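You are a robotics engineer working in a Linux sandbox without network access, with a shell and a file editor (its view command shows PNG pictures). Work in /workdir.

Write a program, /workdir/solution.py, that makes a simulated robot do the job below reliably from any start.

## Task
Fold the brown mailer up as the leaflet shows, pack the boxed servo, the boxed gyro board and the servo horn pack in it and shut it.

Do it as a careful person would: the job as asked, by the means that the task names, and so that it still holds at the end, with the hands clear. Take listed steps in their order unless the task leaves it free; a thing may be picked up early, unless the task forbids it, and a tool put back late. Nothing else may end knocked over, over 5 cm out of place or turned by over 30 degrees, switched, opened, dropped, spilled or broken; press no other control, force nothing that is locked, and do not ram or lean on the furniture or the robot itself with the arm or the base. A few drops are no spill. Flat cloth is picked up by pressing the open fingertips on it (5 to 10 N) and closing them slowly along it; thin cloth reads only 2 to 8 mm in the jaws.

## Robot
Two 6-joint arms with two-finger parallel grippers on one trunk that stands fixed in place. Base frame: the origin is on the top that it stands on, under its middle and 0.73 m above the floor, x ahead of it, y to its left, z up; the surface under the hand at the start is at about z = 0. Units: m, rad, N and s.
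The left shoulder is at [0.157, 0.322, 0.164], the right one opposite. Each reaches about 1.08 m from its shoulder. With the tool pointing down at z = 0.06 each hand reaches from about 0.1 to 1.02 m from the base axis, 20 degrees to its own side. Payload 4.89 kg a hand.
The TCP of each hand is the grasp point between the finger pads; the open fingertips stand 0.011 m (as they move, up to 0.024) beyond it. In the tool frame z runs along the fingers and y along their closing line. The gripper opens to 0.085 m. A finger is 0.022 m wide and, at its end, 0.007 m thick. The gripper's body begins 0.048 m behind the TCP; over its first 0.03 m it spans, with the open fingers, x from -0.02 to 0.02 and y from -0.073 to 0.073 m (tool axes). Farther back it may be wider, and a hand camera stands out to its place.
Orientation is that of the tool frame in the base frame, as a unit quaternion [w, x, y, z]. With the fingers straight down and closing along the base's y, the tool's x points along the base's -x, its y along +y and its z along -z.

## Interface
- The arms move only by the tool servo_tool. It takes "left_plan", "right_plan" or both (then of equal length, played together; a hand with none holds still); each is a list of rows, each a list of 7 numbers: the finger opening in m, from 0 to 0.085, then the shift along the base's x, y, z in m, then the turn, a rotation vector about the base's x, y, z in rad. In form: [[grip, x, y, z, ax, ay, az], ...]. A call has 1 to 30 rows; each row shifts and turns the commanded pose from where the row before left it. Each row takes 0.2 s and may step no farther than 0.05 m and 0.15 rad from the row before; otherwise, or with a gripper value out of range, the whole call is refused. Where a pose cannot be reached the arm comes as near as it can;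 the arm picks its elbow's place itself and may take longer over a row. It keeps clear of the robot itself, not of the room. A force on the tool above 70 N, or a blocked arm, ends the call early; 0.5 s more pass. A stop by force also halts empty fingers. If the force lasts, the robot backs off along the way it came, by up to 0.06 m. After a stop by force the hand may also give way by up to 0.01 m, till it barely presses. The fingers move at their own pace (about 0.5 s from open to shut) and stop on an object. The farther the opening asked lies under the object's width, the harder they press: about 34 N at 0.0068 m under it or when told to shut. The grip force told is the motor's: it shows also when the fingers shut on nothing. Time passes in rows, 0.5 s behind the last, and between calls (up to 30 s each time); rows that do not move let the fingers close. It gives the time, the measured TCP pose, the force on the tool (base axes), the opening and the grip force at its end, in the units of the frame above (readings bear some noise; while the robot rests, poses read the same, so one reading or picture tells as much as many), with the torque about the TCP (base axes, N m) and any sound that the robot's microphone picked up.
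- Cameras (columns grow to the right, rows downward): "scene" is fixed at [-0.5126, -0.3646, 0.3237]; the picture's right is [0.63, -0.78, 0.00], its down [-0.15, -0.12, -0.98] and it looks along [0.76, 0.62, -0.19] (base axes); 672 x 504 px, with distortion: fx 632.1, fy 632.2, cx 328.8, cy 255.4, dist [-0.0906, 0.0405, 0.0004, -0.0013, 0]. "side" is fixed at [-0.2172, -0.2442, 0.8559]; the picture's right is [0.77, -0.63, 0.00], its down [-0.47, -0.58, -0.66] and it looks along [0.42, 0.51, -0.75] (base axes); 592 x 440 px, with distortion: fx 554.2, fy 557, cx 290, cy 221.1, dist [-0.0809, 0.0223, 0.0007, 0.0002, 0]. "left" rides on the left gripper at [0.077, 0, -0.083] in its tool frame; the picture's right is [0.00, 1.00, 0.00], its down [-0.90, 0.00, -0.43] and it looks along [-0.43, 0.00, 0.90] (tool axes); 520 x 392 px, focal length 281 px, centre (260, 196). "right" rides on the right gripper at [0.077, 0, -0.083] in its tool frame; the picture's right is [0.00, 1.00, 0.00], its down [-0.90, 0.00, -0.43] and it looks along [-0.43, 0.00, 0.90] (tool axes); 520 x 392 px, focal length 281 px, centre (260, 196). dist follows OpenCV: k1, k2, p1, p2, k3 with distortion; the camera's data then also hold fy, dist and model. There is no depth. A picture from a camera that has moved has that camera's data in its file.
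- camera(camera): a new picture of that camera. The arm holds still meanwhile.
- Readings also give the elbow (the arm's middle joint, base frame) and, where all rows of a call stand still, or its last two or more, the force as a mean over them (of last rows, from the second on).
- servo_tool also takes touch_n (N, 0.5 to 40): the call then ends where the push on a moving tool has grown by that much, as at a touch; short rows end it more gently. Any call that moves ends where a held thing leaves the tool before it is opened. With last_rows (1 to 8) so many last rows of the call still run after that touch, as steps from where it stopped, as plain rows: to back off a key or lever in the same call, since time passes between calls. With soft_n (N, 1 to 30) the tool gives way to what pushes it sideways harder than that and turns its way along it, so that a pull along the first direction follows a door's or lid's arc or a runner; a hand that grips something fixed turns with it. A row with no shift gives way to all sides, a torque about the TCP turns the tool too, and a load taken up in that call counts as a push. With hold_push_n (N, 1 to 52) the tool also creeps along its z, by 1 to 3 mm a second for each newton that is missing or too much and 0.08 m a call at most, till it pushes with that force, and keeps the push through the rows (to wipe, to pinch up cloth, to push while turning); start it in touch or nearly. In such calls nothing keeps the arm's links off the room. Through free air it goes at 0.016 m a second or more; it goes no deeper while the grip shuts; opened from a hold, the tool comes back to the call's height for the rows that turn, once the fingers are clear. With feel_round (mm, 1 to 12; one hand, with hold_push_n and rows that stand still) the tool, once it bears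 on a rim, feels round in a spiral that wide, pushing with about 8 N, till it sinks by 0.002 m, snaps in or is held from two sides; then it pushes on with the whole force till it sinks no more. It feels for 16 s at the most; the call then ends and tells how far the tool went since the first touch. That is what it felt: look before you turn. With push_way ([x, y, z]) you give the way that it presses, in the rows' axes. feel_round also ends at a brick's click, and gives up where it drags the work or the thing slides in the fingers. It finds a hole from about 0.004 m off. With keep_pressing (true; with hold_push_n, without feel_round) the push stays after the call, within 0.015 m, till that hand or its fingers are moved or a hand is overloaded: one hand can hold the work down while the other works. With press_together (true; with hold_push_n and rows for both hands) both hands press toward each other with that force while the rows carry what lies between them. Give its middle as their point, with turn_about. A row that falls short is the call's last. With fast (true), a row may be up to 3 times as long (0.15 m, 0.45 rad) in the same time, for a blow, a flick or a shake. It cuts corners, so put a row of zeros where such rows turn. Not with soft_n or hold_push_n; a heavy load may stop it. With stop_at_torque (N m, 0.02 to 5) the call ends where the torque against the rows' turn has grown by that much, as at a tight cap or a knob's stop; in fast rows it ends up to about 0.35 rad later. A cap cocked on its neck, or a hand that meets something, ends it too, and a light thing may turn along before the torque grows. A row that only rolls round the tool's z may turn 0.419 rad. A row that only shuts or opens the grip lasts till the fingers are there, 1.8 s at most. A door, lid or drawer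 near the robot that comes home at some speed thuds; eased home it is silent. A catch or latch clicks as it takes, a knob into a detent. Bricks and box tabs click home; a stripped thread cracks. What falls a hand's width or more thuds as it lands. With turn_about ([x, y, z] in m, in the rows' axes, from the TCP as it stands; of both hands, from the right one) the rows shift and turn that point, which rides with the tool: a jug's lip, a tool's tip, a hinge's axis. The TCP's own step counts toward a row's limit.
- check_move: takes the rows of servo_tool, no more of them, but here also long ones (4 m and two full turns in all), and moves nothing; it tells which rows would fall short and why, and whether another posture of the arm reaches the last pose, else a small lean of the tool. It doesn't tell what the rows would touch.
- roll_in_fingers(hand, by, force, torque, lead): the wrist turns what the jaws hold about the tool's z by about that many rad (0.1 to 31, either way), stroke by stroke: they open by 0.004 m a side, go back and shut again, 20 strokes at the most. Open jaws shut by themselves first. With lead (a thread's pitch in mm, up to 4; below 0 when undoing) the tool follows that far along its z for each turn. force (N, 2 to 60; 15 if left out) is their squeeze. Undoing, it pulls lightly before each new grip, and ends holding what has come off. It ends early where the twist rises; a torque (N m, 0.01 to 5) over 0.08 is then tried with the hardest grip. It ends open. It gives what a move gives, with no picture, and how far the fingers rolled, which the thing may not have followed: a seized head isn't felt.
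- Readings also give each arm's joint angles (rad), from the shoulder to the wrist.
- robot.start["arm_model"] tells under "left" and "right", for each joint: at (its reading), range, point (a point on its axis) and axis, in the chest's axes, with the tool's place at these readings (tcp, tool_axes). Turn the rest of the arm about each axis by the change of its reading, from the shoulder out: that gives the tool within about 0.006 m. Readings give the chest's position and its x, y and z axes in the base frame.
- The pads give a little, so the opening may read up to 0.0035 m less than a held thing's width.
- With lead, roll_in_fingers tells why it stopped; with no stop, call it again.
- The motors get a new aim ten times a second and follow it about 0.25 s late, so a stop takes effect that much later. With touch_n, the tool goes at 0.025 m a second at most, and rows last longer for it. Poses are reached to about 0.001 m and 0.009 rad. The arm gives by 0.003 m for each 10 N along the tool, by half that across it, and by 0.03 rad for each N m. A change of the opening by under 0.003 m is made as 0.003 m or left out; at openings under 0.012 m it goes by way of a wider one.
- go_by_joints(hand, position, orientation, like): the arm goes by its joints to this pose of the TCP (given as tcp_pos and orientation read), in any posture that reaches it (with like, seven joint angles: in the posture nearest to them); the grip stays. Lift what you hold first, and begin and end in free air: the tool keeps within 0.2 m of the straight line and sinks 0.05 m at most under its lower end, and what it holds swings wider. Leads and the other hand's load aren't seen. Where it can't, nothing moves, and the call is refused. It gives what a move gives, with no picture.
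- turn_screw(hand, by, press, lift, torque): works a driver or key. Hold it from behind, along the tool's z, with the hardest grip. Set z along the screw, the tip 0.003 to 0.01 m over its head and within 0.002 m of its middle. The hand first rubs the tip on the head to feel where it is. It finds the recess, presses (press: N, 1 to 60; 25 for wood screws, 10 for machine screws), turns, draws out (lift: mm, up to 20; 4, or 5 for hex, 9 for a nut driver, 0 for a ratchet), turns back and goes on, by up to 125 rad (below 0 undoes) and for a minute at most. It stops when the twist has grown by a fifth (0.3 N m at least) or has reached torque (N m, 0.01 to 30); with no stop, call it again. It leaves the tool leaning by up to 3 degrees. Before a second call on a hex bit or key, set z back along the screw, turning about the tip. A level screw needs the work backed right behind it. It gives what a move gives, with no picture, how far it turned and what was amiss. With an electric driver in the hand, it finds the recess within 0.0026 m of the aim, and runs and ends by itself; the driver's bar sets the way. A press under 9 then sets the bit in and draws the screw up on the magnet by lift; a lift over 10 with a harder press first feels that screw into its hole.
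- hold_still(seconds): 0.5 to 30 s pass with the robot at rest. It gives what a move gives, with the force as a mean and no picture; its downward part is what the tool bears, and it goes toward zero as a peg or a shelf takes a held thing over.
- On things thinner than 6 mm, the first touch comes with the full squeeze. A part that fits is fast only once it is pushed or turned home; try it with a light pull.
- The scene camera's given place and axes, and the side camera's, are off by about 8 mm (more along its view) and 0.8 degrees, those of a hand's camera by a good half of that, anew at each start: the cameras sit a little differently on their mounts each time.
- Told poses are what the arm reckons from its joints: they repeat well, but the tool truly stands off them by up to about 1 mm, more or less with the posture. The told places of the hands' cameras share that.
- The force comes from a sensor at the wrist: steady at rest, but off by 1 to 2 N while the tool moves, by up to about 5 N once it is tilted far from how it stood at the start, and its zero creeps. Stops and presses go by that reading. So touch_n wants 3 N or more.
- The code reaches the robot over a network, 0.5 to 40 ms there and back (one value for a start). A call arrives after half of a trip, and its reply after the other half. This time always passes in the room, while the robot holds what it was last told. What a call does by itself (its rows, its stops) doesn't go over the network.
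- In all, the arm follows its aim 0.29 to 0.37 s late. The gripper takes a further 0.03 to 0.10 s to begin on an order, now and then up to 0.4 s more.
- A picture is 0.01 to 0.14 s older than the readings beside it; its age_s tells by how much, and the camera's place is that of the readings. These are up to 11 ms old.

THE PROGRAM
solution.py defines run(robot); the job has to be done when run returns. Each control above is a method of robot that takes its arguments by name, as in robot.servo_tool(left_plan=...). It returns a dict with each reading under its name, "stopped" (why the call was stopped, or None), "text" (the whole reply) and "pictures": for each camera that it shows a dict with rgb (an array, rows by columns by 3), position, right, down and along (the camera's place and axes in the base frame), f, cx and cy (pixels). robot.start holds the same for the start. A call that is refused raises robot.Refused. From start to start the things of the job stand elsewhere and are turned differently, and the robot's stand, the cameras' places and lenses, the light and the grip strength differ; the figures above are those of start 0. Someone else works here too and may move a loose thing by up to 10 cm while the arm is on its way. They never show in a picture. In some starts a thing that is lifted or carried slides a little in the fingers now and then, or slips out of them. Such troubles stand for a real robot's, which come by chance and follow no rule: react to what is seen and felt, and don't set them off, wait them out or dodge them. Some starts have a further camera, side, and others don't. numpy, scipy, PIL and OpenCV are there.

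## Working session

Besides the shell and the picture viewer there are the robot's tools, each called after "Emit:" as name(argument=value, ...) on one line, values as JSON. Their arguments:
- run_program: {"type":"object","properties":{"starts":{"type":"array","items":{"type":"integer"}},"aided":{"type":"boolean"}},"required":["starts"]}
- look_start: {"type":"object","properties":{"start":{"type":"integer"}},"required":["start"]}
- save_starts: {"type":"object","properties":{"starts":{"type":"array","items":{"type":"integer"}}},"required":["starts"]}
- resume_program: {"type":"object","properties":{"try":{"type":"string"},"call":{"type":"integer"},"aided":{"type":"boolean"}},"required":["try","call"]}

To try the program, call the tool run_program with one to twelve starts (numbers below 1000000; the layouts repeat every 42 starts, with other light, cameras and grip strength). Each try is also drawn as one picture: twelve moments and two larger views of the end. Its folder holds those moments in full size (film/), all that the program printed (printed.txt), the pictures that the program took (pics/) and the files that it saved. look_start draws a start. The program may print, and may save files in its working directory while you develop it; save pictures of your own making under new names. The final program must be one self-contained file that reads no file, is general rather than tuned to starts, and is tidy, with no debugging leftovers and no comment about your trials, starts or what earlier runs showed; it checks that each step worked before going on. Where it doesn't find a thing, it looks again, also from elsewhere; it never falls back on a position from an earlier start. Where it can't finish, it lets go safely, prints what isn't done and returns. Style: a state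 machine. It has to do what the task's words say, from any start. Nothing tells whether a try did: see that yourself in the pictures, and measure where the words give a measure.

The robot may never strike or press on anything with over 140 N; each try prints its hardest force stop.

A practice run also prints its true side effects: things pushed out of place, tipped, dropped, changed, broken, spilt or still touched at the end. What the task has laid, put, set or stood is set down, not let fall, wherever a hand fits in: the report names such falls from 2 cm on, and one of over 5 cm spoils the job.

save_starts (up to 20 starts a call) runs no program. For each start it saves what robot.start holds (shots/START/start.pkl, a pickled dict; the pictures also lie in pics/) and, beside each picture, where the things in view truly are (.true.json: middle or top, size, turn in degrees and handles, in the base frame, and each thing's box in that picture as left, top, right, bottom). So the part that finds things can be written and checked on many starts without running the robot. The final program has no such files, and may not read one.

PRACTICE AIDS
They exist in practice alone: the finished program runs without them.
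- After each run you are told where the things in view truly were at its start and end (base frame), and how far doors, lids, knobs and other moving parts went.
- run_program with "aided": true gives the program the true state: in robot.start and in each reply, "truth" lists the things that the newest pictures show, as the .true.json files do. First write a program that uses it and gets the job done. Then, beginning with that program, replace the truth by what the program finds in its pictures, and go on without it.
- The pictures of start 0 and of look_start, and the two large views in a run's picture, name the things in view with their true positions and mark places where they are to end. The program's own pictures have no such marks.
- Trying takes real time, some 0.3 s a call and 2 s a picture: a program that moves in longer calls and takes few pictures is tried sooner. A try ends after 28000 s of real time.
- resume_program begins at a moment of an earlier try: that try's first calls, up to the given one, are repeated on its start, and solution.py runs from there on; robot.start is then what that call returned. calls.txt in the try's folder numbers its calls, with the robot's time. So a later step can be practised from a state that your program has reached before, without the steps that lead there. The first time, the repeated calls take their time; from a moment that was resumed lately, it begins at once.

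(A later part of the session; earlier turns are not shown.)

```bash
cd /workdir && cat parts/p2_arms.py
```

```text
# ---------------------------------------------------------------- the arms' build

SHOULDER = np.array([0.06, -0.42, 0.164])
MIRROR = np.diag([1.0, -1.0, 1.0])
UPPER_ARM, FOREARM, WRIST_SIDE, WRIST_LINK, TOOL_LENGTH = 0.425, 0.392, 0.134, 0.1, 0.242
JOINT_LOW = np.array([-2.9, -1.55, 0.2, -1.05, 0.3, -2.98])
JOINT_HIGH = np.array([2.9, 1.85, 2.8, 4.65, 2.84, 2.98])
CAMERA_PLACE = np.array([0.077, 0.0, -0.083])
CAMERA_AXES = np.column_stack([[0, 1, 0], unit([-0.9026, 0, -0.4305]), unit([-0.4305, 0, 0.9026])])
WIDE_OPEN = 0.085


def foot_of(hand):
    return SHOULDER * [1, -1 if hand == "left" else 1, 0]


def tip_length(opening):
    """How far the fingertips stand beyond the TCP."""
    return np.sqrt(0.0575 ** 2 - (opening / 2 - 0.0057) ** 2) - 0.033


def tip_pose(tip, axes, opening=0.0):
    """The TCP pose that puts the middle between the fingertips at tip."""
    return np.asarray(tip) - axes[:, 2] * tip_length(opening), axes


def solve_joints(hand, pose):
    """Joint angles for a TCP pose with the elbow up, or None."""
    place, axes = pose
    if hand == "left":
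        place, axes = MIRROR @ place, MIRROR @ axes @ MIRROR
    z = axes[:, 2]
    wrist = place - TOOL_LENGTH * z - SHOULDER
    reach = np.hypot(wrist[0], wrist[1])
    if reach < WRIST_SIDE + 0.03:
        return None
    pan = wrap(np.arctan2(wrist[1], wrist[0]) - np.arcsin(WRIST_SIDE / reach))
    ahead, aside = heading(pan), heading(pan + np.pi / 2)
    bend = np.arccos(np.clip(z @ aside, -0.999, 0.999))
    link = np.cross(z, aside) / np.sin(bend)
    end = wrist - WRIST_LINK * link
    out, high = end @ ahead, end[2]
    cosine = (out ** 2 + high ** 2 - UPPER_ARM ** 2 - FOREARM ** 2) / (2 * UPPER_ARM * FOREARM)
    if abs(cosine) > 1:
        return None
    elbow = np.arccos(cosine)
    lift = np.arctan2(out, high) - np.arctan2(FOREARM * np.sin(elbow), UPPER_ARM + FOREARM * cosine)
    pitch = (lift + elbow - np.arctan2(-link[2], link @ ahead) + 1.335) % (2 * np.pi) - 1.335
    roll = np.arctan2(np.cross(axes[:, 0], link) @ z, -link @ axes[:, 0])
    joints = np.array([pan, lift, elbow, pitch, bend, roll])
    return joints if np.all((joints > JOINT_LOW) & (joints < JOINT_HIGH)) else None


def skeleton(hand, joints):
    """The TCP pose, and the rows shoulder, sideways axis, elbow, forearm's end, wrist centre."""
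    pan, lift, elbow, pitch, bend, roll = joints
    ahead, aside = heading(pan), heading(pan + np.pi / 2)

    def raised(angle):
        return np.sin(angle) * ahead + np.cos(angle) * UP

    middle = SHOULDER + UPPER_ARM * raised(lift)
    end = middle + FOREARM * raised(lift + elbow)
    link = raised(lift + elbow - pitch + np.pi / 2)
    across = raised(lift + elbow - pitch + np.pi)
    wrist = end + WRIST_SIDE * aside + WRIST_LINK * link
    z = np.cos(bend) * aside + np.sin(bend) * across
    normal = np.sin(bend) * aside - np.cos(bend) * across
    x = -np.cos(roll) * link + np.sin(roll) * normal
    y = np.sin(roll) * link + np.cos(roll) * normal
    place, axes = wrist + TOOL_LENGTH * z, np.column_stack([x, y, z])
    bones = np.array([SHOULDER, aside, middle, end, wrist])
    if hand == "left":
        return (MIRROR @ place, MIRROR @ axes @ MIRROR), bones @ MIRROR
    return (place, axes), bones


def balls(a, b, radius, step):
    centres = dots(a, b, step)
    return np.column_stack([centres, np.full(len(centres), radius)])


@lru_cache(maxsize=None)
def hand_balls(opening_mm):
    """The gripper and its camera as balls (x, y, z, radius) in the tool frame."""
    half, tip = opening_mm * MM / 2, tip_length(opening_mm * MM)
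    swing = 0.699 - np.arcsin((half - 0.0057) / 0.0575)
    crank = (0.0306 + 0.0317 * np.cos(swing - 0.119), -0.0835 + 0.0317 * np.sin(swing - 0.119))
    knuckle = (half + 0.0255, tip - 0.051)
    parts = [balls((0, 0, -0.138), (0, 0, -0.102), 0.0385, 0.018),
             balls((0.083, -0.011, -0.093), (0.083, 0.011, -0.093), 0.018, 0.011),
             balls((0.05, 0, -0.1), (0.05, 0, -0.12), 0.018, 0.02)]
    parts += [balls((-0.042, y, -0.09), (-0.042, y, -0.11), 0.015, 0.02) for y in (-0.01, 0.01)]
    for x, a, b, radius in (
            (0.007, (half + 0.0035, tip - 0.004), (half + 0.0035, tip - 0.036), 0.004),
            (0.006, (half + 0.006, tip - 0.036), knuckle, 0.007),
            (0.006, knuckle, crank, 0.007),
            (0.006, crank, (0.0306, -0.0835), 0.008),
            (0.012, (0.0132, -0.0775), (half + 0.0065, tip - 0.0445), 0.0075)):
        parts += [balls((u * x, v * a[0], a[1]), (u * x, v * b[0], b[1]), radius, 0.011)
                  for u in (-1, 1) for v in (-1, 1)]
    return np.vstack(parts)


def place_hand(pose, opening):
    shape = hand_balls(round(opening / MM))
    return np.column_stack([pose[0] + shape[:, :3] @ pose[1].T, shape[:, 3]])


def spread(a, b, radius, count):
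    share = np.linspace(0, 1, count)[:, None]
    return np.hstack([a + share * (b - a), np.full((count, 1), radius)])


class Body:
    """One arm in one posture, as groups of balls."""

    def __init__(self, hand, joints, opening):
        pose, (shoulder, aside, middle, end, wrist) = skeleton(hand, joints)
        z = pose[1][:, 2]
        self.joints = joints
        self.outreach = np.cross(wrist - shoulder, aside)[2] * (1 if hand == "right" else -1)
        self.upper = np.vstack([spread(shoulder - 0.1 * UP, shoulder + 0.02 * UP, 0.061, 5),
                                spread(shoulder + 0.038 * aside, shoulder + 0.158 * aside, 0.061, 5),
                                spread(shoulder + 0.138 * aside, middle + 0.138 * aside, 0.052, 14)])
        self.fore = np.vstack([spread(middle + 0.027 * aside, middle + 0.147 * aside, 0.056, 5),
                               spread(middle + 0.007 * aside, end + 0.007 * aside, 0.041, 14)])
        self.wrist = np.vstack([spread(end - 0.013 * aside, end + WRIST_SIDE * aside, 0.041, 7),
                                spread(end + WRIST_SIDE * aside, wrist, 0.041, 5),
                                spread(wrist - 0.02 * z, wrist + 0.1 * z, 0.041, 6)])
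        self.hand = place_hand(pose, opening)
        self.links = np.vstack([self.fore, self.wrist])
        self.moving = np.vstack([self.links, self.hand])
        self.arm = np.vstack([self.upper, self.links])
        self.whole = np.vstack([self.arm, self.hand])

    def gaps(self):
        """The room to itself, the pole, the table and the walls, beyond the margins to keep."""
        flat, radii = self.whole[:, :2], self.whole[:, 3:]
        return {
            "joints": 0.15 * np.minimum(self.joints - JOINT_LOW, JOINT_HIGH - self.joints).min() - 0.01,
            "outreach": self.outreach - 0.11,
            "itself": min(gap(np.vstack([self.wrist, self.hand]), self.upper) - 0.04, gap(self.hand, self.fore) - 0.02),
            "pole": gap(self.moving, POLE) - 0.008,
            "table": (self.links[:, 2] - self.links[:, 3]).min() - 0.02,
            "room": min((flat - radii - ROOM_LOW).min(), (ROOM_HIGH - flat - radii).min()),
        }

    def gaps_to(self, near):
        return {
            "arm": min(gap(self.whole, near.upper) - 0.04, gap(self.upper, near.moving) - 0.04,
                       gap(self.moving, near.links) - 0.025, gap(self.links, near.hand) - 0.025),
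            "hand": gap(self.hand, near.hand) - 0.008,
        }


def gap(a, b):
    return (cdist(a[:, :3], b[:, :3]) - a[:, 3:] - b[:, 3]).min()


def clearance(tree, shape):
    """The room between balls and a tree of points."""
    return min(1.0, (tree.query(shape[:, :3], distance_upper_bound=0.15)[0] - shape[:, 3]).min())


POLE = np.vstack([balls((0, 0, 0.01), (0, 0, 0.065), 0.056, 0.02), balls((0, 0, 0.1), (-0.167, 0, 0.8), 0.028, 0.02)])
ROOM_LOW, ROOM_HIGH = np.array([-0.33, -0.92]), np.array([0.67, 0.8])


REST_JOINTS = np.array([-0.1, -0.3, 1.25, 0.95, np.pi / 2, 0.0])
RESTS = {hand: skeleton(hand, REST_JOINTS)[0] for hand in HANDS}
RESTING = {hand: Body(hand, REST_JOINTS, WIDE_OPEN) for hand in HANDS}
SWINGING = np.vstack([Body(hand, REST_JOINTS + [pan, 0.3, 0, 0, 0, 0], WIDE_OPEN).upper[5:13]
                      for hand in HANDS for pan in (0.0, 0.3, 0.6, 0.9, 1.2)])
JOINT_WEIGHT = np.array([0.7, 0.7, 0.55, 0.3, 0.28, 0.1])


class Surroundings:
    """Tells how much room a travelling arm has, beyond the margins that it should keep."""

    def __init__(self, hand, opening, neighbour, cloud, margin):
        self.hand, self.opening, self.neighbour, self.margin = hand, opening, neighbour, margin
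        self.tree = cKDTree(cloud)

    def gaps(self, joints):
        body = Body(self.hand, joints, self.opening)
        return {**body.gaps(), **body.gaps_to(self.neighbour),
                "low": (body.hand[:, 2] - body.hand[:, 3]).min() - self.margin,
                "things": clearance(self.tree, body.whole) - self.margin}

    def room(self, joints):
        return -1.0 if joints is None else min(self.gaps(joints).values())


def line(a, b, weights, step):
    return np.linspace(a, b, int(np.linalg.norm((b - a) * weights) / step) + 2)


def plan_path(gaps, start, goal, weights, low, high, rounds):
    """States that lead from start to goal with no gap shut (two trees grown together), or None."""
    rng = np.random.default_rng(1)
    at_goal = gaps(goal)
    allowed = {name: min(0.0, value - 0.001, at_goal[name] - 0.001) for name, value in gaps(start).items()}

    def clear(state):
        return all(value >= allowed.get(name, 0.0) for name, value in gaps(state).items())

    def free(a, b):
        return all(clear(state) for state in rng.permutation(line(a, b, weights, 0.012)[1:]))

    def grow(tree, aim, far):
        distances = np.linalg.norm((np.array([node for node, _ in tree]) - aim) * weights, axis=1)
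        nearest = int(np.argmin(distances))
        node = tree[nearest][0]
        new = node + min(1.0, far / max(distances[nearest], 1e-6)) * (aim - node)
        if not free(node, new):
            return None
        tree.append((new, nearest))
        return new

    def branch(tree):
        nodes, index = [], len(tree) - 1
        while index is not None:
            node, index = tree[index]
            nodes.append(node)
        return nodes

    if free(start, goal):
        return [start, goal]
    trees = [[(start, None)], [(goal, None)]]
    for count in range(rounds):
        new = grow(trees[count % 2], rng.uniform(low, high), 0.12)
        if new is not None and grow(trees[1 - count % 2], new, np.inf) is not None:
            path = branch(trees[0])[::-1] + branch(trees[1])[1:]
            break
    else:
        return None
    path = [path[0]] + [state for a, b in zip(path, path[1:]) for state in line(a, b, weights, 0.06)[1:]]
    short = [start]
    while len(path) > 1:
        skip = next(k for k in range(len(path) - 1, 0, -1) if k == 1 or free(path[0], path[k]))
        path = path[skip:]
        short.append(path[0])
    return short


def plan_travel(space, start, goal):
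    """TCP poses that take an arm from one posture to another through free space, or None."""
    slack = np.array([0.4, 0.6, 0.6, 0.6, 0.5, 0.6])
    low = np.maximum(np.minimum(start, goal) - slack, JOINT_LOW)
    high = np.minimum(np.maximum(start, goal) + slack, JOINT_HIGH)
    path = plan_path(space.gaps, start, goal, JOINT_WEIGHT, low, high, 2000)
    return path and [skeleton(space.hand, joints)[0]
                     for a, b in zip(path, path[1:]) for joints in (*line(a, b, JOINT_WEIGHT, 0.035)[1:], b)]


# ---------------------------------------------------------------- driving the arms

class Arms:
    """Moves the hands and keeps the newest readings."""

    def __init__(self, robot):
        self.robot = robot
        self.reading = robot.start
        self.grip = {hand: WIDE_OPEN for hand in HANDS}
        self.aim = {hand: self.pose(hand) for hand in HANDS}
        self.clicks = 0

    def keep(self, reading):
        self.reading = reading
        self.clicks += sum(row.count("click") for row in reading["text"].splitlines() if row.startswith("heard"))

    def pose(self, hand):
        w, x, y, z = self.reading[hand + "_orientation"]
        return np.array(self.reading[hand + "_tcp_pos"]), Rotation.from_quat([x, y, z, w]).as_matrix()

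    def opening(self, hand):
        return float(np.clip(self.reading[hand + "_opening"], 0.0, WIDE_OPEN))

    def tip(self, hand):
        place, axes = self.pose(hand)
        return place + axes[:, 2] * tip_length(self.opening(hand))

    def force(self, hand):
        return np.array(self.reading[hand + "_wrist_force"])

    def squeezes(self, hand):
        return self.reading[hand + "_finger_force"] > 3

    def joints(self, hand):
        return np.delete(self.reading[hand + "_joint angles"], 2)

    def body(self, hand):
        return Body(hand, self.joints(hand), self.opening(hand))

    def play(self, hand, rows, **options):
        """Runs rows of (opening, shift, turn); tells whether they ran without a stop."""
        plan = [[float(opening), *map(float, shift), *map(float, rotvec)] for opening, shift, rotvec in rows]
        for first in range(0, len(plan), 30):
            self.keep(self.robot.servo_tool(**{hand + "_plan": plan[first:first + 30]}, **options))
            if self.reading["stopped"] or options:
                self.aim[hand] = self.pose(hand)
            if self.reading["stopped"]:
                return False
        return True

    def follow(self, hand, poses, step=0.02, openings=None, **options):
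        """Goes through the poses in straight rows of at most this step."""
        rows, (place, axes) = [], self.aim[hand]
        for index, pose in enumerate(poses):
            if openings is not None:
                self.grip[hand] = openings[index]
            shift, rotvec = pose[0] - place, turn_between(axes, pose[1])
            count = int(max(np.linalg.norm(shift) / step, np.linalg.norm(rotvec) / min(0.14, 12 * step))) + 1
            rows += [(self.grip[hand], shift / count, rotvec / count)] * count
            place, axes = self.aim[hand] = pose
        return self.play(hand, rows, **options)

    def shift(self, hand, by, step=0.02, **options):
        place, axes = self.aim[hand]
        return self.follow(hand, [(place + by, axes)], step, **options)

    def stand(self, hand, rows=2, **options):
        return self.play(hand, [(self.grip[hand], np.zeros(3), np.zeros(3))] * rows, **options)

    def set_grip(self, hand, opening, rows=2):
        if abs(opening - self.grip[hand]) > 1e-4:
            self.grip[hand] = opening
            self.stand(hand, rows)

    def miss(self, hand, pose):
        place, axes = self.pose(hand)
        return np.linalg.norm(place - pose[0]) + 0.1 * np.linalg.norm(turn_between(axes, pose[1]))

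    def wait(self, seconds):
        self.keep(self.robot.hold_still(seconds=float(seconds)))

    def travel(self, hand, pose, cloud, margin=0.02):
        """Goes to a pose along a planned way through free space; tells whether it got there without a stop."""
        goal = solve_joints(hand, pose)
        space = Surroundings(hand, max(self.opening(hand), self.grip[hand]), self.body(other(hand)), cloud, margin)
        poses = None if goal is None else plan_travel(space, self.joints(hand), goal)
        if poses is None:
            raise Trouble(f"there is no free way for the {hand} hand")
        self.aim[hand] = self.pose(hand)
        return self.follow(hand, poses, 0.048) and self.miss(hand, pose) < 0.006
```

```bash
cd /workdir && cat parts/p3_strokes.py
```

```text
# ---------------------------------------------------------------- strokes, in the mailer's own frame

WALKING_GAP = 0.05
FINGER_WIDTH, FINGER_THICK = 0.022, 0.007
PINCH_OPEN = 0.03
FRONT_TOP, FIRST_LIFT, BACK_LIFT, BACK_TOP = 146, 95, 132, 152
GRIP_HEIGHT = 5.0
PACKING_LEAN = 8


class Stroke:
    """A way for one hand: named parts, each a list of (pose, opening, folds reached there)."""

    def __init__(self, folds, touches, **notes):
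        self.folds, self.touches, self.notes = folds, touches, notes
        self.parts = {}

    def add(self, part, pose, opening=0.0, folds=None):
        self.parts.setdefault(part, []).append((pose, opening, {**self.folds, **(folds or {})}))

    def come(self, pose, opening, *offsets):
        """The approach: from the first offset (mm) through the others to the pose."""
        for offset in (*offsets, (0, 0, 0)):
            self.add("come", (pose[0] + np.multiply(offset, MM), pose[1]), opening)

    def leave(self, key, *offsets):
        pose, opening, folds = key
        for offset in offsets:
            self.add("leave", (pose[0] + np.multiply(offset, MM), pose[1]), opening, folds)

    @cached_property
    def spot(self):
        """Tells a hold from other holds."""
        place, axes = self.parts["come"][-1][0]
        return tuple(np.round([*place, *axes.flat], 4))

    @cached_property
    def samples(self):
        """Keys that lie about 3 cm apart, with the ends of all parts."""
        kept = []
        for keys in self.parts.values():
            for key in keys:
                far = not kept or np.linalg.norm(key[0][0] - kept[-1][0][0]) + 0.25 * np.linalg.norm(
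                    turn_between(key[0][1], kept[-1][0][1])) > 0.03
                if far or key is keys[-1]:
                    kept.append(key)
        return kept


def tool(camera_side, lean=0.0, toward=0.0, sx=1, sy=1):
    """Tool axes from degrees, mirrored in X or Y where sx or sy is negative."""
    return np.diag([sx, sy, 1]) @ tool_axes(camera_side * DEG, lean * DEG, toward * DEG) @ np.diag([1, sx * sy, 1])


def between(first, last, share):
    return np.add(first, share * np.subtract(last, first))


def steps(first, last, step):
    return np.linspace(first, last, int(abs(last - first) / step) + 2)


def touch_pose(folds, panel, flat, axes, opening=0.0, off=0.0):
    """The pose in which the fingertips' nearest corner or edge lies on a panel's outer face."""
    frame, shift = panel_frames(folds)[panel]
    into = frame[:, 2]
    sizes = np.array([FINGER_WIDTH / 2, FINGER_THICK + opening / 2])
    corner = axes[:, :2] @ (sizes * np.clip(into @ axes[:, :2] / 0.15, -1, 1))
    return tip_pose((frame @ [*flat, -off] + shift) * MM - corner, axes, opening)


def edge_pose(contact, inward, upright, finger, engaged, pitch, roll=0.0, yaw=0.0):
    """The pose in which one finger's side bears on a card's edge, some mm above its tip."""
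    along = np.cross(UP, inward)
    tilt = turn(UP * yaw * DEG) @ turn(inward * roll * DEG) @ turn(-along * pitch * DEG)
    offset = finger * (WALKING_GAP + FINGER_THICK) / 2 * along + FINGER_WIDTH / 2 * inward + engaged * MM * UP
    return tip_pose(contact - tilt @ offset, tilt @ upright, WALKING_GAP)


# The two fingers take turns to bear on the edge and lift it, while the free one reaches lower:
# (finger, mm of it below the edge, height of the edge, pitch, roll, yaw), and the rows to get there.
WALK = [((1, 3, 3, 0, 0, -3), 0), ((1, 3, 11.5, 0, 8, -3), 4), ((1, 3, 11.5, 0, 8, 0), 2), ((-1, 11, 11.5, 0, 8, 0), 0),
        ((-1, 11, 11.5, 0, 8, 3), 2), ((-1, 11, 20, 0, -8, 3), 6), ((-1, 11, 20, 0, -8, 0), 2), ((1, 19, 20, 0, -8, 0), 0),
        ((1, 19, 20, 0, -8, -3), 2), ((1, 19, 21, 0, 0, -3), 3), ((1, 19, 21, 0, 0, 0), 2), ((1, 19, 30, 25, 0, 0), 6)]


def raising(folds, panel, touches, reach, top, camera, pitch):
    """Lifts a flat panel by the edge that lies reach mm from its crease and folds it to an angle."""
    _, crease, way, _ = PANELS[panel]
    outward = np.array([*way, 0.0])
    along = np.cross(UP, -outward)
    hinge = np.array([*crease, 0.0])
    bearing = np.arctan2(way[1], way[0])
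    upright = tool_axes(bearing + camera * DEG)
    stroke = Stroke(folds, touches, inward=-outward)

    def on_edge(finger, engaged, high, *tilts):
        spot = hinge + np.sqrt(reach ** 2 - (high - CARD) ** 2) * outward + high * UP
        return edge_pose(spot * MM + finger * (WALKING_GAP + FINGER_THICK) / 2 * along, -outward, upright,
                         finger, engaged, *tilts)

    def pose_at(angle):
        lean = np.interp(angle, [35, 65], [25, pitch])
        if angle + lean < 90:
            return on_edge(0, 19, CARD + (reach - 1.5) * np.sin(angle * DEG), lean)
        return touch_pose({**folds, panel: angle}, panel, (hinge + (reach - 17) * outward)[:2],
                          turn(-along * lean * DEG) @ upright, WALKING_GAP)

    start = np.arcsin(27 / reach) / DEG
    if folds[panel] > start + 3:
        start = folds[panel] - 3
        first = pose_at(start)
        stroke.come((first[0] + 12 * outward * MM, first[1]), WALKING_GAP, 10 * outward + 70 * UP)
    else:
        first = on_edge(*WALK[0][0])
        stroke.come((first[0] + (9 * outward + 8 * UP) * MM, first[1]), WALKING_GAP, 70 * UP)
        stroke.add("felt", first, WALKING_GAP)
        for (before, _), (after, rows) in zip(WALK, WALK[1:]):
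            for row in range(rows):
                stroke.add("walk", on_edge(*between(before, after, (row + 1) / rows)), WALKING_GAP)
    for angle in steps(start, top, 5)[1:]:
        stroke.add("fold", pose_at(angle), WALKING_GAP, {panel: angle})
    for key in stroke.parts["fold"][-2::-1]:
        if key[2][panel] > sprung_back(top) - 8:
            stroke.add("back", *key)
    last = stroke.parts["back"][-1]
    stroke.leave((last[0], last[1], {panel: sprung_back(top)}), 15 * outward, 20 * outward + 60 * UP)
    return stroke


def sprung_back(angle):
    """The angle at which a crease rests after it was held at this one."""
    return 0.64 * angle - 7


def front_strokes(folds):
    touches = ("front", "left front ear", "right front ear")
    return [raising(folds, "front", touches, -FRONT_EDGE - WALL_Y, FRONT_TOP, camera, pitch)
            for camera, pitch in ((0, 0), (0, 25), (180, 0), (180, 25))]


def back_strokes(folds, top):
    return [raising(folds, "back", ("lid", "flap"), FLAP_EDGE - WALL_Y, top, camera, pitch)
            for pitch in (25, 5) for camera in (0, 180)]


def lift_strokes(folds, side):
    return [raising(folds, side + " outer", side_panels(side), SIDE_EDGE - SIDE_X, 80, camera, pitch)
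            for camera, pitch in ((0, 10), (180, 10))]


def sweeping(folds, panel, flat, top, axes_at, come, leave):
    """Pushes an upright panel round its crease with the shut fingertips."""
    stroke = Stroke(folds, (panel,))
    start = folds[panel]
    stroke.come(touch_pose(folds, panel, flat, axes_at(start / top), off=9), 0.0, *come)
    for angle in steps(start, top, 8):
        stroke.add("fold", touch_pose({**folds, panel: angle}, panel, flat, axes_at(angle / top)), 0.0, {panel: angle})
    for key in stroke.parts["fold"][-2::-1]:
        if key[2][panel] > sprung_back(top) - 10:
            stroke.add("back", *key)
    last = stroke.parts["back"][-1]
    stroke.leave((last[0], 0.0, {panel: sprung_back(top)}), *leave)
    return stroke


def back_press_strokes(folds):
    """Folds the raised back wall far forward, close to its crease, so that the lid's own crease takes no load."""
    start = folds["back"]

    def axes_at(angle, camera, last, toward):
        lean = np.interp(angle, [start, 125], [115 - start + 12 * (camera != 90), last])
        return tool(camera, lean, toward)

    return [sweeping(folds, "back", (0, WALL_Y + 50), BACK_TOP, lambda share: axes_at(share * BACK_TOP, *style),
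                     [(0, 50, 45)], [(0, 15, 5), (0, 55, 45)])
            for style in ((90, 20, 90), (90, 0, 90), (0, 20, 90), (180, 20, 90), (0, 0, 90), (180, 0, 90))]


def back_ear_strokes(folds, side):
    s = SIDES[side]
    wall = turn([(folds["back"] - 90) * DEG, 0, 0])
    styles = [((315, 45, 5), (250, 30, -60)), ((270, 55, -10), (270, 30, -60)), ((270, 45, 5), (240, 25, -40)),
              ((270, 45, -20), (240, 25, -40)), ((45, 45, -20), (20, 45, -35)), ((90, 55, 5), (50, 45, -35))]
    return [sweeping(folds, side + " back ear", (s * 128, WALL_Y + 13), 162,
                     lambda share: wall @ tool(*between(first, last, share), s),
                     [(s * 60, 0, 25), (s * 30, 0, 0)], [(s * 20, -5, 5), (s * 50, -10, 50)])
            for first, last in styles]


def front_ear_strokes(folds, side):
    s = SIDES[side]
    styles = [((270, 15, -30), (270, 15, 20)), ((270, 15, -30), (270, 30, -10)), ((225, 15, -30), (225, 15, 20)),
              ((315, 30, -20), (300, 15, 10)), ((90, 30, -70), (90, 30, -10))]
    return [sweeping(folds, side + " front ear", (s * 126, -WALL_Y - 18), 160,
                     lambda share: tool(*between(first, last, share), s),
                     [(s * 10, -5, 70), (0, -5, 0)], [(s * 10, 0, 5), (s * 20, 0, 70)])
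            for first, last in styles]


def upright_strokes(folds, side):
    """Pushes the back wall forward, by the root of a wing, till its ears stand on the base."""
    s = SIDES[side]
    wing = side + " wing"
    strokes = []
    start = min(folds["back"], 80) - 3
    for camera, lean in ((270, 28), (315, 28), (0, 28), (90, 28), (180, 38), (45, 28)):
        axes = tool(camera, lean, 35, s)
        stroke = Stroke(folds, (wing,))

        def pose_at(back, lid=0.0, off=0.0):
            return touch_pose({**folds, "back": back, "lid": lid}, wing, (s * 104, LID_Y + 68), axes, off=off)

        stroke.come(pose_at(start, off=10), 0.0, (s * 45, 25, 50))
        for back, lid in [(back, 0) for back in steps(start, 91, 5)] + [(91, 6)]:
            stroke.add("fold", pose_at(back, lid), 0.0, {"back": max(back, folds["back"]), "lid": lid})
        for back in (91, 88, 85, 82, 78):
            stroke.add("back", pose_at(back), 0.0, {"back": max(back, 87)})
        stroke.leave(stroke.parts["back"][-1], (s * 45, 25, 50))
        strokes.append(stroke)
    return strokes


def roll_strokes(folds, side):
    """One finger rolls the inner wall over the ears while the other backs the outer wall."""
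    s = SIDES[side]
    names = side_panels(side)
    strokes = []
    for camera, lean in ((270, 8), (270, 22)):
        axes = tool(camera, lean, 270)
        stroke = Stroke(folds, (*names, side + " front ear", side + " back ear"))

        def spot_at(angles, radius):
            return on_panel({**folds, **dict(zip(names, angles))}, names[2], (s * (INNER_X + radius), -4, 0))

        def key_at(angles, radius, opening=WALKING_GAP, finger_edge=FINGER_THICK, deeper=0.0):
            spot = spot_at(angles, radius) - deeper * UP
            if sum(angles) < 90:
                spot[0] = spot_at(angles, SIDE_EDGE - INNER_X)[0]
            pose = tip_pose(spot * MM + [s * (opening / 2 + finger_edge), 0, 0], axes, opening)
            return pose, opening, {**folds, **dict(zip(names, angles))}

        start = [folds[name] for name in names]
        first = key_at(start, 42)[0]
        stroke.come((first[0] + [s * 0.015, 0, -0.004], axes), WALKING_GAP, (s * 10, 0, 70))
        for share in steps(0, 1, 0.2)[1:]:
            stroke.add("fold", *key_at(between(start, (88, 8, 8), share), 42))
        for top, inner, radius in ((20, 10, 40), (32, 12, 36), (45, 12, 32), (58, 12, 30), (70, 12, 30), (80, 14, 32)):
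            stroke.add("fold", *key_at((90, top, inner), radius))
        for inner, radius in ((14, 36), (28, 39), (40, 44), (52, 48), (61, 50), (69, 50), (76, 49), (83, 48), (88, 48)):
            opening = (SIDE_X + 2 - s * spot_at((90, 90, inner), radius)[0]) * MM
            stroke.add("shut", *key_at((90, 90, inner), radius, opening, 0.0))
        last = stroke.parts["shut"][-1]
        stroke.leave((last[0], PINCH_OPEN, last[2]), (0, 0, 0), -75 * axes[:, 2])
        for high in (88, 74):
            stroke.add("seat", tip_pose(np.array([s * 88, 0, high]) * MM, tool(camera, lean - 8, 270)), 0.0, last[2])
        strokes.append(stroke)
    return strokes


def wing_strokes(folds, side):
    """One finger folds a wing over while the other backs the lid."""
    s = SIDES[side]
    wing = side + " wing"
    strokes = []
    for camera, lean in ((0, 50), (0, 62), (180, 68)):
        axes = tool(camera, lean, 0, s)
        corner = FINGER_WIDTH / 2 * np.array([s * np.cos(lean * DEG), 0, -np.sin(lean * DEG)])
        stroke = Stroke(folds, (wing, "lid"))
        lid_back = on_panel(folds, "lid", (0, LID_Y + 60, 0))[1]

        def key_at(angle, off=0.0):
            depth = np.interp(angle, [90, 150], [43, 37])
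            spot = on_panel({**folds, wing: angle}, wing, (s * (WING_X + depth), LID_Y + 62, -off))
            opening = WALKING_GAP if angle < 90 else min(WALKING_GAP, (lid_back - spot[1]) * MM)
            behind = opening / 2 + FINGER_THICK * np.clip((95 - angle) / 10, 0, 1)
            return tip_pose(spot * MM + corner + [0, behind, 0], axes, opening), opening, {wing: angle}

        stroke.come(key_at(0, 12)[0], WALKING_GAP, (s * 45, 0, 45))
        for angle in steps(0, 152, 8):
            stroke.add("fold", *key_at(angle))
        for angle in (135, 120, 105, 90, 78):
            stroke.add("back", *key_at(angle))
        last = stroke.parts["back"][-1]
        stroke.leave((last[0], last[1], {wing: 90}), (s * 15, 0, 5), (s * 50, 0, 50))
        strokes.append(stroke)
    return strokes


def flap_strokes(folds):
    """Takes the upright flap loosely between the fingers and bends it forward."""
    strokes = []
    for camera, x in ((0, 0), (180, 0), (0, 25), (180, -25)):
        stroke = Stroke(folds, ("lid", "flap"))

        def key_at(flap, opening=0.004):
            bent = {"lid": 90 - folds["back"] - flap / 9, "flap": flap}
            axes = turn([(flap - flap / 9) * DEG, 0, 0]) @ tool(camera)
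            return tip_pose(on_panel({**folds, **bent}, "flap", (x, FLAP_Y + 12, CARD / 2)) * MM, axes, opening), opening, bent

        stroke.come(key_at(0, PINCH_OPEN)[0], PINCH_OPEN, 75 * UP)
        for flap in steps(0, 80, 6):
            stroke.add("fold", *key_at(flap))
        for flap in (65, 50, 40):
            stroke.add("back", *key_at(flap))
        last = key_at(40, PINCH_OPEN)
        stroke.leave(last, (0, 0, 0), -65 * last[0][1][:, 2])
        strokes.append(stroke)
    return strokes


# The lid's fold, the flap's fold and the forward lean of the hand that brings them there.
TUCK = [(0, 42, -10), (3, 55, -8), (8, 66, -4), (14, 76, 0), (22, 86, 5), (31, 95, 10), (40, 104, 16), (47, 111, 21),
        (53, 114, 25), (58, 114, 27), (62, 113, 28)]


def lid_strokes(folds):
    """Bends the flap under while the lid comes down, puts it in behind the front wall and presses the lid home."""
    strokes = []
    for camera, x in ((0, 0), (180, 0), (0, 25), (180, -25)):
        stroke = Stroke(folds, ("lid", "flap"))

        def key_at(lid, flap, lean, off=0.0):
            bent = {"lid": lid + 90 - folds["back"], "flap": flap}
            radius = 45 - FINGER_THICK * np.clip((lid + flap - 90 - lean) / 9, -1, 1)
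            axes = turn([lean * DEG, 0, 0]) @ tool(camera)
            return touch_pose({**folds, **bent}, "flap", (x, FLAP_Y + radius), axes, off=off), 0.0, bent

        stroke.come(key_at(*TUCK[0], off=14)[0], 0.0, (0, 10, 40))
        for angles in TUCK:
            stroke.add("fold", *key_at(*angles))
        last = stroke.parts["fold"][-1]
        for offset in ((0, -6, 1), (0, -14, 6), (0, -20, 55)):
            stroke.add("back", (last[0][0] + np.multiply(offset, MM), last[0][1]), 0.0, last[2])
        for lid, off in ((67, 15), (67, 0), (73, 0), (79, 0), (84, 0), (88, 0)):
            bent = {"lid": lid, "flap": 180 - lid}
            stroke.add("shut", touch_pose({**folds, **bent}, "lid", (x, FLAP_Y - 18), tool(camera), off=off), 0.0, bent)
        stroke.leave(stroke.parts["shut"][-1], 70 * UP)
        strokes.append(stroke)
    return strokes


def grasp_stroke(name, camera, lean, toward):
    """Takes a part between the fingers or sets it down, in the part's own frame."""
    span = PARTS[name][0][1 if camera % 180 == 0 else 0] * MM
    stroke = Stroke({}, (), span=span, lean=lean)
    high = GRIP_HEIGHT * MM + FINGER_WIDTH / 2 * np.sin(lean * DEG)
    stroke.come(tip_pose(high * UP, tool(camera, lean, toward), span), span + 0.024, 85 * UP, 30 * UP)
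    return stroke


def packing_grasps(name):
    return [grasp_stroke(name, camera, PACKING_LEAN, camera) for camera in (0, 180)]


def any_grasps(name):
    return [grasp_stroke(name, camera, lean, camera + back) for lean in (0, 22, 45) for camera in (0, 180, 90, 270)
            for back in ((0, 180) if lean else (0,))]


def packing_strokes(folds, name, x, end):
    """Sets a part down in the mailer at x, with its length along Y, and pushes it along to end."""
    grasp = packing_grasps(name)[0]
    span = grasp.notes["span"]
    place, axes = Placed((x * MM, -0.003), 270 * DEG).place(grasp.parts["come"][-1][0])
    stroke = Stroke(folds, (), span=span)
    stroke.come((place + CARD * MM * UP, axes), span, (0, -5, 100), (0, 0, 30), (0, 0, 12))
    stroke.leave((stroke.parts["come"][-1][0], span + 0.008, folds), (0, 0, 25), (0, -5, 85))
    if end != x:
        behind = np.sign(x - end) * (span / 2 + FINGER_THICK) / MM
        for spot, high in ((x + 1.3 * behind, 45), (x + 1.3 * behind, 10), (end + behind, 10), (x + behind, 10), (x + behind, 95)):
            stroke.add("push", tip_pose(np.array([spot, -3, high]) * MM, axes))
    return [stroke]


# Places on the flat blank's rim where a fingertip can push, each with the heading into the card.
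PUSH_SPOTS = [((s * x, y), 90 + s * (inward - 90)) for s in (-1, 1) for x, y, inward in (
    (30, FRONT_EDGE, 90), (75, FRONT_EDGE, 90), (140, -88, 180), (172, -53, 90), (204, -52, 90), (SIDE_EDGE + 2, -32, 180),
    (SIDE_EDGE + 2, 32, 180), (204, 52, 270), (172, 53, 270), (140, 88, 180), (135, 185, 180), (110, 212, 250),
    (77, 252, 180), (36, FLAP_EDGE, 270))]
PUSH_STYLES = [(camera, lean, toward) for lean, toward in ((0, 0), (25, 0), (25, 90), (25, 270)) for camera in (0, 90, 180, 270)]
BLANK_MIDDLE, BLANK_RADIUS = np.array([0.0, 40.0, 0.0]), 125.0


def slid(blank, spot, bearing, length):
    """Where the flat blank gets to when a spot of it is pushed some mm, toward a bearing that turns with it."""
    arm, force = np.array([*spot, 0.0]) - BLANK_MIDDLE, heading(bearing * DEG)
    spin = np.cross(arm, force)[2] / BLANK_RADIUS ** 2
    way = length / np.linalg.norm(force + spin * np.cross(UP, arm))
    angle = spin * way
    middle = BLANK_MIDDLE + way * np.sinc(angle / 2 / np.pi) * heading(bearing * DEG + angle / 2)
    return Mailer(blank.world(middle - turn(angle * UP) @ BLANK_MIDDLE), blank.yaw + angle, blank.folds)


@lru_cache(maxsize=None)
def pushing(spot, inward, style, veer=0, length=0):
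    """Slides the flat blank by its rim with the shut fingertips, which rest on the table."""
    camera, lean, toward = style
    axes, into = tool(inward + camera, lean, inward + toward), heading(inward * DEG)
    sizes = np.array([FINGER_WIDTH / 2, FINGER_THICK])
    tip = np.array([*spot, 0.0]) * MM - into * (sizes @ np.abs(into @ axes[:, :2])) + UP * (sizes @ np.abs(axes[2, :2]))
    pose = tip_pose(tip, axes)
    stroke = Stroke({}, ())
    stroke.come((pose[0] + (9 * UP - 8 * into) * MM, axes), 0.0, 65 * UP)
    if length:
        for way in steps(0, length, 15):
            stroke.add("push", slid(Mailer((0, 0), 0), spot, inward + veer, way).place(pose))
        stroke.leave(stroke.parts["push"][-1], 3 * UP - 3 * into, 70 * UP - 3 * into)
    return stroke


def pressing(folds, spot, touches, axes, force, opening=0.0):
    """Holds the mailer down with the fingertips."""
    stroke = Stroke(folds, touches, press=force)
    pose = tip_pose(np.multiply(spot, MM), axes, opening)
    stroke.come((pose[0] + 0.012 * UP, axes), opening, -80 * axes[:, 2])
    stroke.add("hold", (pose[0] + 0.002 * UP, axes), opening)
    return stroke


def pinching(folds, x, lean, camera):
    """Holds the mailer by its front wall."""
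    stroke = Stroke(folds, ("front",))
    axes = tool(camera, lean, 0)
    pose = tip_pose(np.array([x, -WALL_Y, 36]) * MM, axes, CARD * MM)
    stroke.come(pose, PINCH_OPEN, -70 * axes[:, 2])
    stroke.add("hold", pose, CARD * MM)
    return stroke


def base_holds(folds):
    return [pressing(folds, (s * x, 35, CARD), ("base",), tool(camera, lean, toward, s), 30)
            for x, camera, lean, toward in ((45, 90, 35, 90), (45, 45, 35, 45), (0, 135, 20, 45)) for s in SIDES.values()]


def side_holds(folds):
    return [pressing(folds, (s * 148, -22, CARD), (side + " outer",), tool(camera, lean, toward, s), 35)
            for camera, lean, toward in ((20, 30, 20), (-20, 30, -20), (50, 30, 50), (320, 42, 50))
            for side, s in SIDES.items()]


def front_holds(folds, side):
    """Holds that leave this side free."""
    s = SIDES[side]
    return [pinching(folds, -s * x, -s * lean, camera)
            for x, lean in ((50, 15), (55, 0), (55, 28)) for camera in (90 + 90 * s, 90 - 90 * s)]


def top_holds(folds):
    """Holds on the top of a finished side wall."""
    return [pressing(folds, (s * 99, y, 65), side_panels(side), tool(0, 20, 0, s), 28, 0.045)
            for y in (-10, 10) for side, s in SIDES.items()]
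```

```bash
cd /workdir && cat parts/p4_fit.py
```

```text
# ---------------------------------------------------------------- fitting strokes to the arms

LEAST_ROOM, STATION_ROOM, AMPLE_ROOM = 0.0, 0.006, 0.014
Fit = namedtuple("Fit", "room hand stroke hold")


def upstanding(cloud):
    return np.vstack([cloud[cloud[:, 2] > 0.008], FAR_AWAY])


@lru_cache(maxsize=2000)
def card_tree(folds, without):
    return cKDTree(upstanding(card_dots(dict(folds), without) * MM))


def card_room(mailer, folds, shape, without=()):
    """The room between balls and the panels that stand up."""
    placed = np.column_stack([mailer.local(shape[:, :3]) * MM, shape[:, 3]])
    return clearance(card_tree(tuple((name, round(angle)) for name, angle in folds.items()), without), placed)


def shared_room(mailer, hold, holder, worker, least):
    """The smallest room of a holding arm while the other one goes through its bodies."""
    room = AMPLE_ROOM
    for neighbour, folds in worker[len(worker) // 2:] + worker[:len(worker) // 2]:
        room = min(room, *holder.gaps_to(neighbour).values(), card_room(mailer, folds, holder.arm) - 0.012,
                   card_room(mailer, folds, holder.hand, hold.touches) + 0.008)
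        if room < least:
            return -1.0
    return room


def low_balls(shape, height):
    return shape[shape[:, 2] - shape[:, 3] < height]


class Operation:
    """Strokes that do one thing in different ways, the holds that may go with them and the hands that may work."""

    def __init__(self, strokes, holds=(), hands=HANDS):
        self.strokes, self.holds, self.hands = strokes, holds, hands

    @cached_property
    def card(self):
        """All places that the card passes through, in the mailer's frame."""
        return thinned(np.vstack([card_dots(folds) for _, _, folds in self.strokes[0].samples]), 12.0)

    @cached_property
    def result(self):
        return thinned(card_dots(self.strokes[0].samples[-1][2]), 12.0)


def footprint(frame, fit, card=np.zeros((0, 3))):
    """The places low over the table that the hands and the card pass through."""
    keys = fit.stroke.samples + (fit.hold.samples if fit.hold else [])
    hands = [low_balls(place_hand(frame.place(pose), opening), 0.03)[:, :3] for pose, opening, _ in keys]
    return np.vstack(hands + [frame.world(card[card[:, 2] < 30])])


# ---------------------------------------------------------------- planning on the table

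BASE_CORNERS = lifted(PANELS["base"][3], 0.0)
FEET = [foot_of(hand)[:2] for hand in HANDS]
FLAT_CARD = thinned(card_dots({}), 12.0)
STATION_STEP = np.array([0.04, 0.04, 15 * DEG])
BETWEEN_ARMS = (0.27, -0.05)
CARRY_WEIGHT = np.array([1.0, 1.0, 0.25])


class Scene:
    """The table, what stands on it, the mailer and the parts that are not packed."""

    def __init__(self, bounds, obstacles, mailer):
        self.low, self.high = bounds
        self.obstacles, self.things = obstacles, cKDTree(obstacles)
        self.mailer = mailer
        self.parts = {}

    def cloud(self, without=None):
        parts = [part.cloud() for name, part in self.parts.items() if name != without]
        return np.vstack([self.obstacles, self.mailer.cloud(), *parts])

    def inset(self, points):
        """How far all the points lie within the table's rim."""
        flat = np.atleast_2d(points)[:, :2]
        return min((flat - self.low).min(initial=1.0), (self.high - flat).min(initial=1.0))

    def card_gaps(self, mailer, card, lasting):
        """The room of the card's points beyond the margins to keep; where they last, the shoulders must swing past."""
        card, lasting = mailer.world(card), mailer.world(lasting)
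        raised, tall = upstanding(card), np.vstack([lasting[lasting[:, 2] > 0.09], FAR_AWAY])
        return {"base on the table": self.inset(mailer.world(BASE_CORNERS)),
                "card to things": min(0.05, self.things.query(card, distance_upper_bound=0.05)[0].min()) - 0.018,
                "card to pole": (cdist(raised, POLE[:, :3]) - POLE[:, 3]).min() - 0.015,
                "card to feet": cdist(raised[:, :2], FEET).min() - 0.095,
                "card to shoulders": (cdist(tall, SWINGING[:, :3]) - SWINGING[:, 3]).min() - 0.015}

    def bodies_along(self, frame, hand, stroke, things, least):
        """The arm's smallest room along a stroke and its (body, folds) there, or no bodies if that is under least."""
        chain = []
        for pose, opening, folds in stroke.samples:
            joints = solve_joints(hand, frame.place(pose))
            if joints is None or (chain and np.abs(joints - chain[-1][0]).max() > 0.9):
                return -1.0, []
            chain.append((joints, opening, folds))
        room, bodies = AMPLE_ROOM, []
        for joints, opening, folds in chain:
            body = Body(hand, joints, opening)
            room = min(room, *body.gaps().values(), clearance(things, body.whole) - 0.012,
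                       card_room(frame, folds, body.arm) - 0.012, self.inset(low_balls(body.hand, 0.008)))
            if room < least:
                return -1.0, []
            bodies.append((body, folds))
        return room, bodies

    def fit_arms(self, frame, operation, least, enough=AMPLE_ROOM, things=None):
        """The hand, stroke and hold with the most room, or None; the first with enough room ends the search."""
        best, things = None, things or self.things
        for hand in sorted(operation.hands, key=lambda name: np.linalg.norm(frame.centre - foot_of(name))):
            holders = {}
            for stroke in operation.strokes:
                own, worker = self.bodies_along(frame, hand, stroke, things, least)
                for hold in (operation.holds or [None]) if worker else ():
                    if hold is None:
                        room = min(own, *(min(body.gaps_to(RESTING[other(hand)]).values()) for body, _ in worker[::2]))
                    else:
                        if hold not in holders:
                            holders[hold] = self.bodies_along(frame, other(hand), hold, things, least)
                        room, bodies = holders[hold]
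                        if min(room, own) >= least:
                            room = min(room, shared_room(frame, hold, bodies[-1][0], worker, least))
                    if min(room, own) >= least:
                        best = Fit(min(room, own), hand, stroke, hold)
                        least = best.room + 0.002
                        if least > enough:
                            return best
        return best

    def fit(self, mailer, operation, least=LEAST_ROOM, enough=AMPLE_ROOM):
        if min(self.card_gaps(mailer, operation.card, operation.result).values()) < least - STATION_ROOM:
            return None
        return self.fit_arms(mailer, operation, least, enough)

    def fit_grasp(self, part, strokes, hands=HANDS):
        things = cKDTree(upstanding(self.cloud(without=part.name)), balanced_tree=False, compact_nodes=False)
        return self.fit_arms(part, Operation(strokes, hands=hands), LEAST_ROOM, things=things)

    def stations(self, operations, near, leeway):
        """Distinct places of the mailer that suit all operations: near ones and those with leeway first."""
        @lru_cache(maxsize=None)
        def suits(cell):
            return all(self.fit(mailer_at(cell), operation, STATION_ROOM, STATION_ROOM) for operation in operations)

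        def mailer_at(cell):
            x, y, yaw = cell * STATION_STEP
            return Mailer((x, y), yaw, self.mailer.folds)

        cells = itertools.product(range(4, 14), range(-12, 11), range(24))
        queue = sorted((near.apart(mailer_at(cell)), False, cell) for cell in cells)
        given = []
        while queue:
            cost, proven, cell = heapq.heappop(queue)
            if any(mailer_at(cell).apart(station) < 0.07 for station in given):
                continue
            if proven:
                given.append(mailer_at(cell))
                yield given[-1]
            elif suits(cell):
                failing = sum(not suits(tuple(cell + way)) for way in np.vstack([np.eye(3, dtype=int), -np.eye(3, dtype=int)]))
                heapq.heappush(queue, (cost + leeway * failing, True, cell))

    def plan_carry(self, mailer, station):
        """A fit for the pinch by which the mailer can be slid to the station, and its places on the way; or None."""
        folds = mailer.folds
        card = thinned(card_dots(folds), 12.0)
        turning = wrap(station.yaw - mailer.yaw)
        start = np.array([*mailer.centre[:2], mailer.yaw])
        grips = [fit for camera in (0, 180) for hand in HANDS
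                 for operation in [Operation([pinching(folds, 0, 0, camera)], hands=(hand,))]
                 for fit in [self.fit_arms(mailer, operation, LEAST_ROOM)] if fit and self.fit_arms(station, operation, LEAST_ROOM)]

        def gaps(state):
            trial = Mailer(state[:2], state[2], folds)
            joints = solve_joints(fit.hand, trial.place(fit.stroke.parts["hold"][0][0]))
            if joints is None:
                return {"reach": -1.0}
            body = Body(fit.hand, joints, CARD * MM)
            return {**self.card_gaps(trial, card, card), **body.gaps(), **body.gaps_to(RESTING[other(fit.hand)]),
                    "things": clearance(self.things, body.whole) - 0.012, "card": card_room(trial, folds, body.arm) - 0.012}

        for rounds in (0, 250):
            for way in (turning, turning - 2 * np.pi * np.sign(turning)):
                goal = np.array([*station.centre[:2], mailer.yaw + way])
                low, high = np.minimum(start, goal) - [0.1, 0.15, 0.5], np.maximum(start, goal) + [0.1, 0.15, 0.5]
                for fit in grips if abs(way) < 4.2 else ():
                    path = plan_path(gaps, start, goal, CARRY_WEIGHT, low, high, rounds)
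                    if path:
                        return fit, [Mailer(state[:2], state[2], folds)
                                     for a, b in zip(path, path[1:]) for state in line(a, b, CARRY_WEIGHT, 0.02)[1:]]
        return None

    def plan_pushes(self, station, suits, tries=2500):
        """Pushes that slide the flat blank to a place near the station that suits: each a (fit, its places); or None."""
        allowed = {name: min(0.0, value - 0.002) for name, value in self.card_gaps(self.mailer, FLAT_CARD, FLAT_CARD).items()}
        queue, order, seen = [], itertools.count(), set()

        @lru_cache(maxsize=None)
        def touching(blank, spot, inward):
            return [(hand, style) for style in PUSH_STYLES for hand in HANDS
                    if self.bodies_along(blank, hand, pushing(spot, inward, style), self.things, 0.002)[1]]

        def branch(blank, plan):
            for (spot, inward), veer, length in itertools.product(PUSH_SPOTS, (0, -20, 20), (30, 70, 120)):
                end = slid(blank, spot, inward + veer, length)
                cost = 0.035 * len(plan) + 0.0003 * abs(veer) + end.apart(station)
                heapq.heappush(queue, (cost, next(order), blank, plan, end, (spot, inward, veer, length)))

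        branch(self.mailer, [])
        while queue and tries:
            _, _, blank, plan, end, (spot, inward, veer, length) = heapq.heappop(queue)
            cell = tuple(np.round([*end.centre[:2] / 0.02, end.yaw / 0.12]))
            if cell in seen:
                continue
            tries -= 1
            places = [slid(blank, spot, inward + veer, way) for way in steps(0, length, 25)[1:]]
            if any(value < allowed[name] for place in places for name, value in self.card_gaps(place, FLAT_CARD, FLAT_CARD).items()):
                continue
            fits = (self.fit_arms(blank, Operation([pushing(spot, inward, style, veer, length)], hands=(hand,)), 0.002)
                    for hand, style in touching(blank, spot, inward))
            fit = next(filter(None, fits), None)
            if fit:
                seen.add(cell)
                plan = plan + [(fit, [blank, *places])]
                if end.apart(station) < 0.03 and suits(end):
                    return plan
                branch(end, plan)
        return None

    def free_place(self, part, hand, stroke, busy):
        """A place out of the busy ones and far from the work, where this grasp can set a part down; or None."""
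        taken = cKDTree(np.vstack([busy, self.cloud(without=part.name), POLE[:4, :3]])[:, :2])
        spots = [np.array([x, y]) for x in np.arange(0.16, 0.56, 0.04) for y in np.arange(-0.72, 0.7, 0.04)]
        spots = [spot for spot in spots if self.inset(spot) > 0.06 and taken.query(spot)[0] > 0.085]
        spots.sort(key=lambda spot: 0.25 * np.linalg.norm(spot - part.centre[:2]) - min(0.6, np.linalg.norm(spot - (0.25, -0.05))))
        for spot, angle in itertools.product(spots, (0, 45, -45, 90, -90, 135, -135, 180)):
            place = Part(part.name, spot, part.yaw + angle * DEG)
            if all(self.fit_grasp(place, strokes, (hand,)) for strokes in ([stroke], packing_grasps(part.name))):
                return place
        return None

    def plan_parking(self, part, busy):
        """A grasp of a part and a free place for it, or None."""
        for hand in sorted(HANDS, key=lambda name: np.linalg.norm(part.centre - foot_of(name))):
            grasp = self.fit_grasp(part, any_grasps(part.name), (hand,))
            place = grasp and self.free_place(part, hand, grasp.stroke, busy)
            if place:
                return grasp, place
        return None
```

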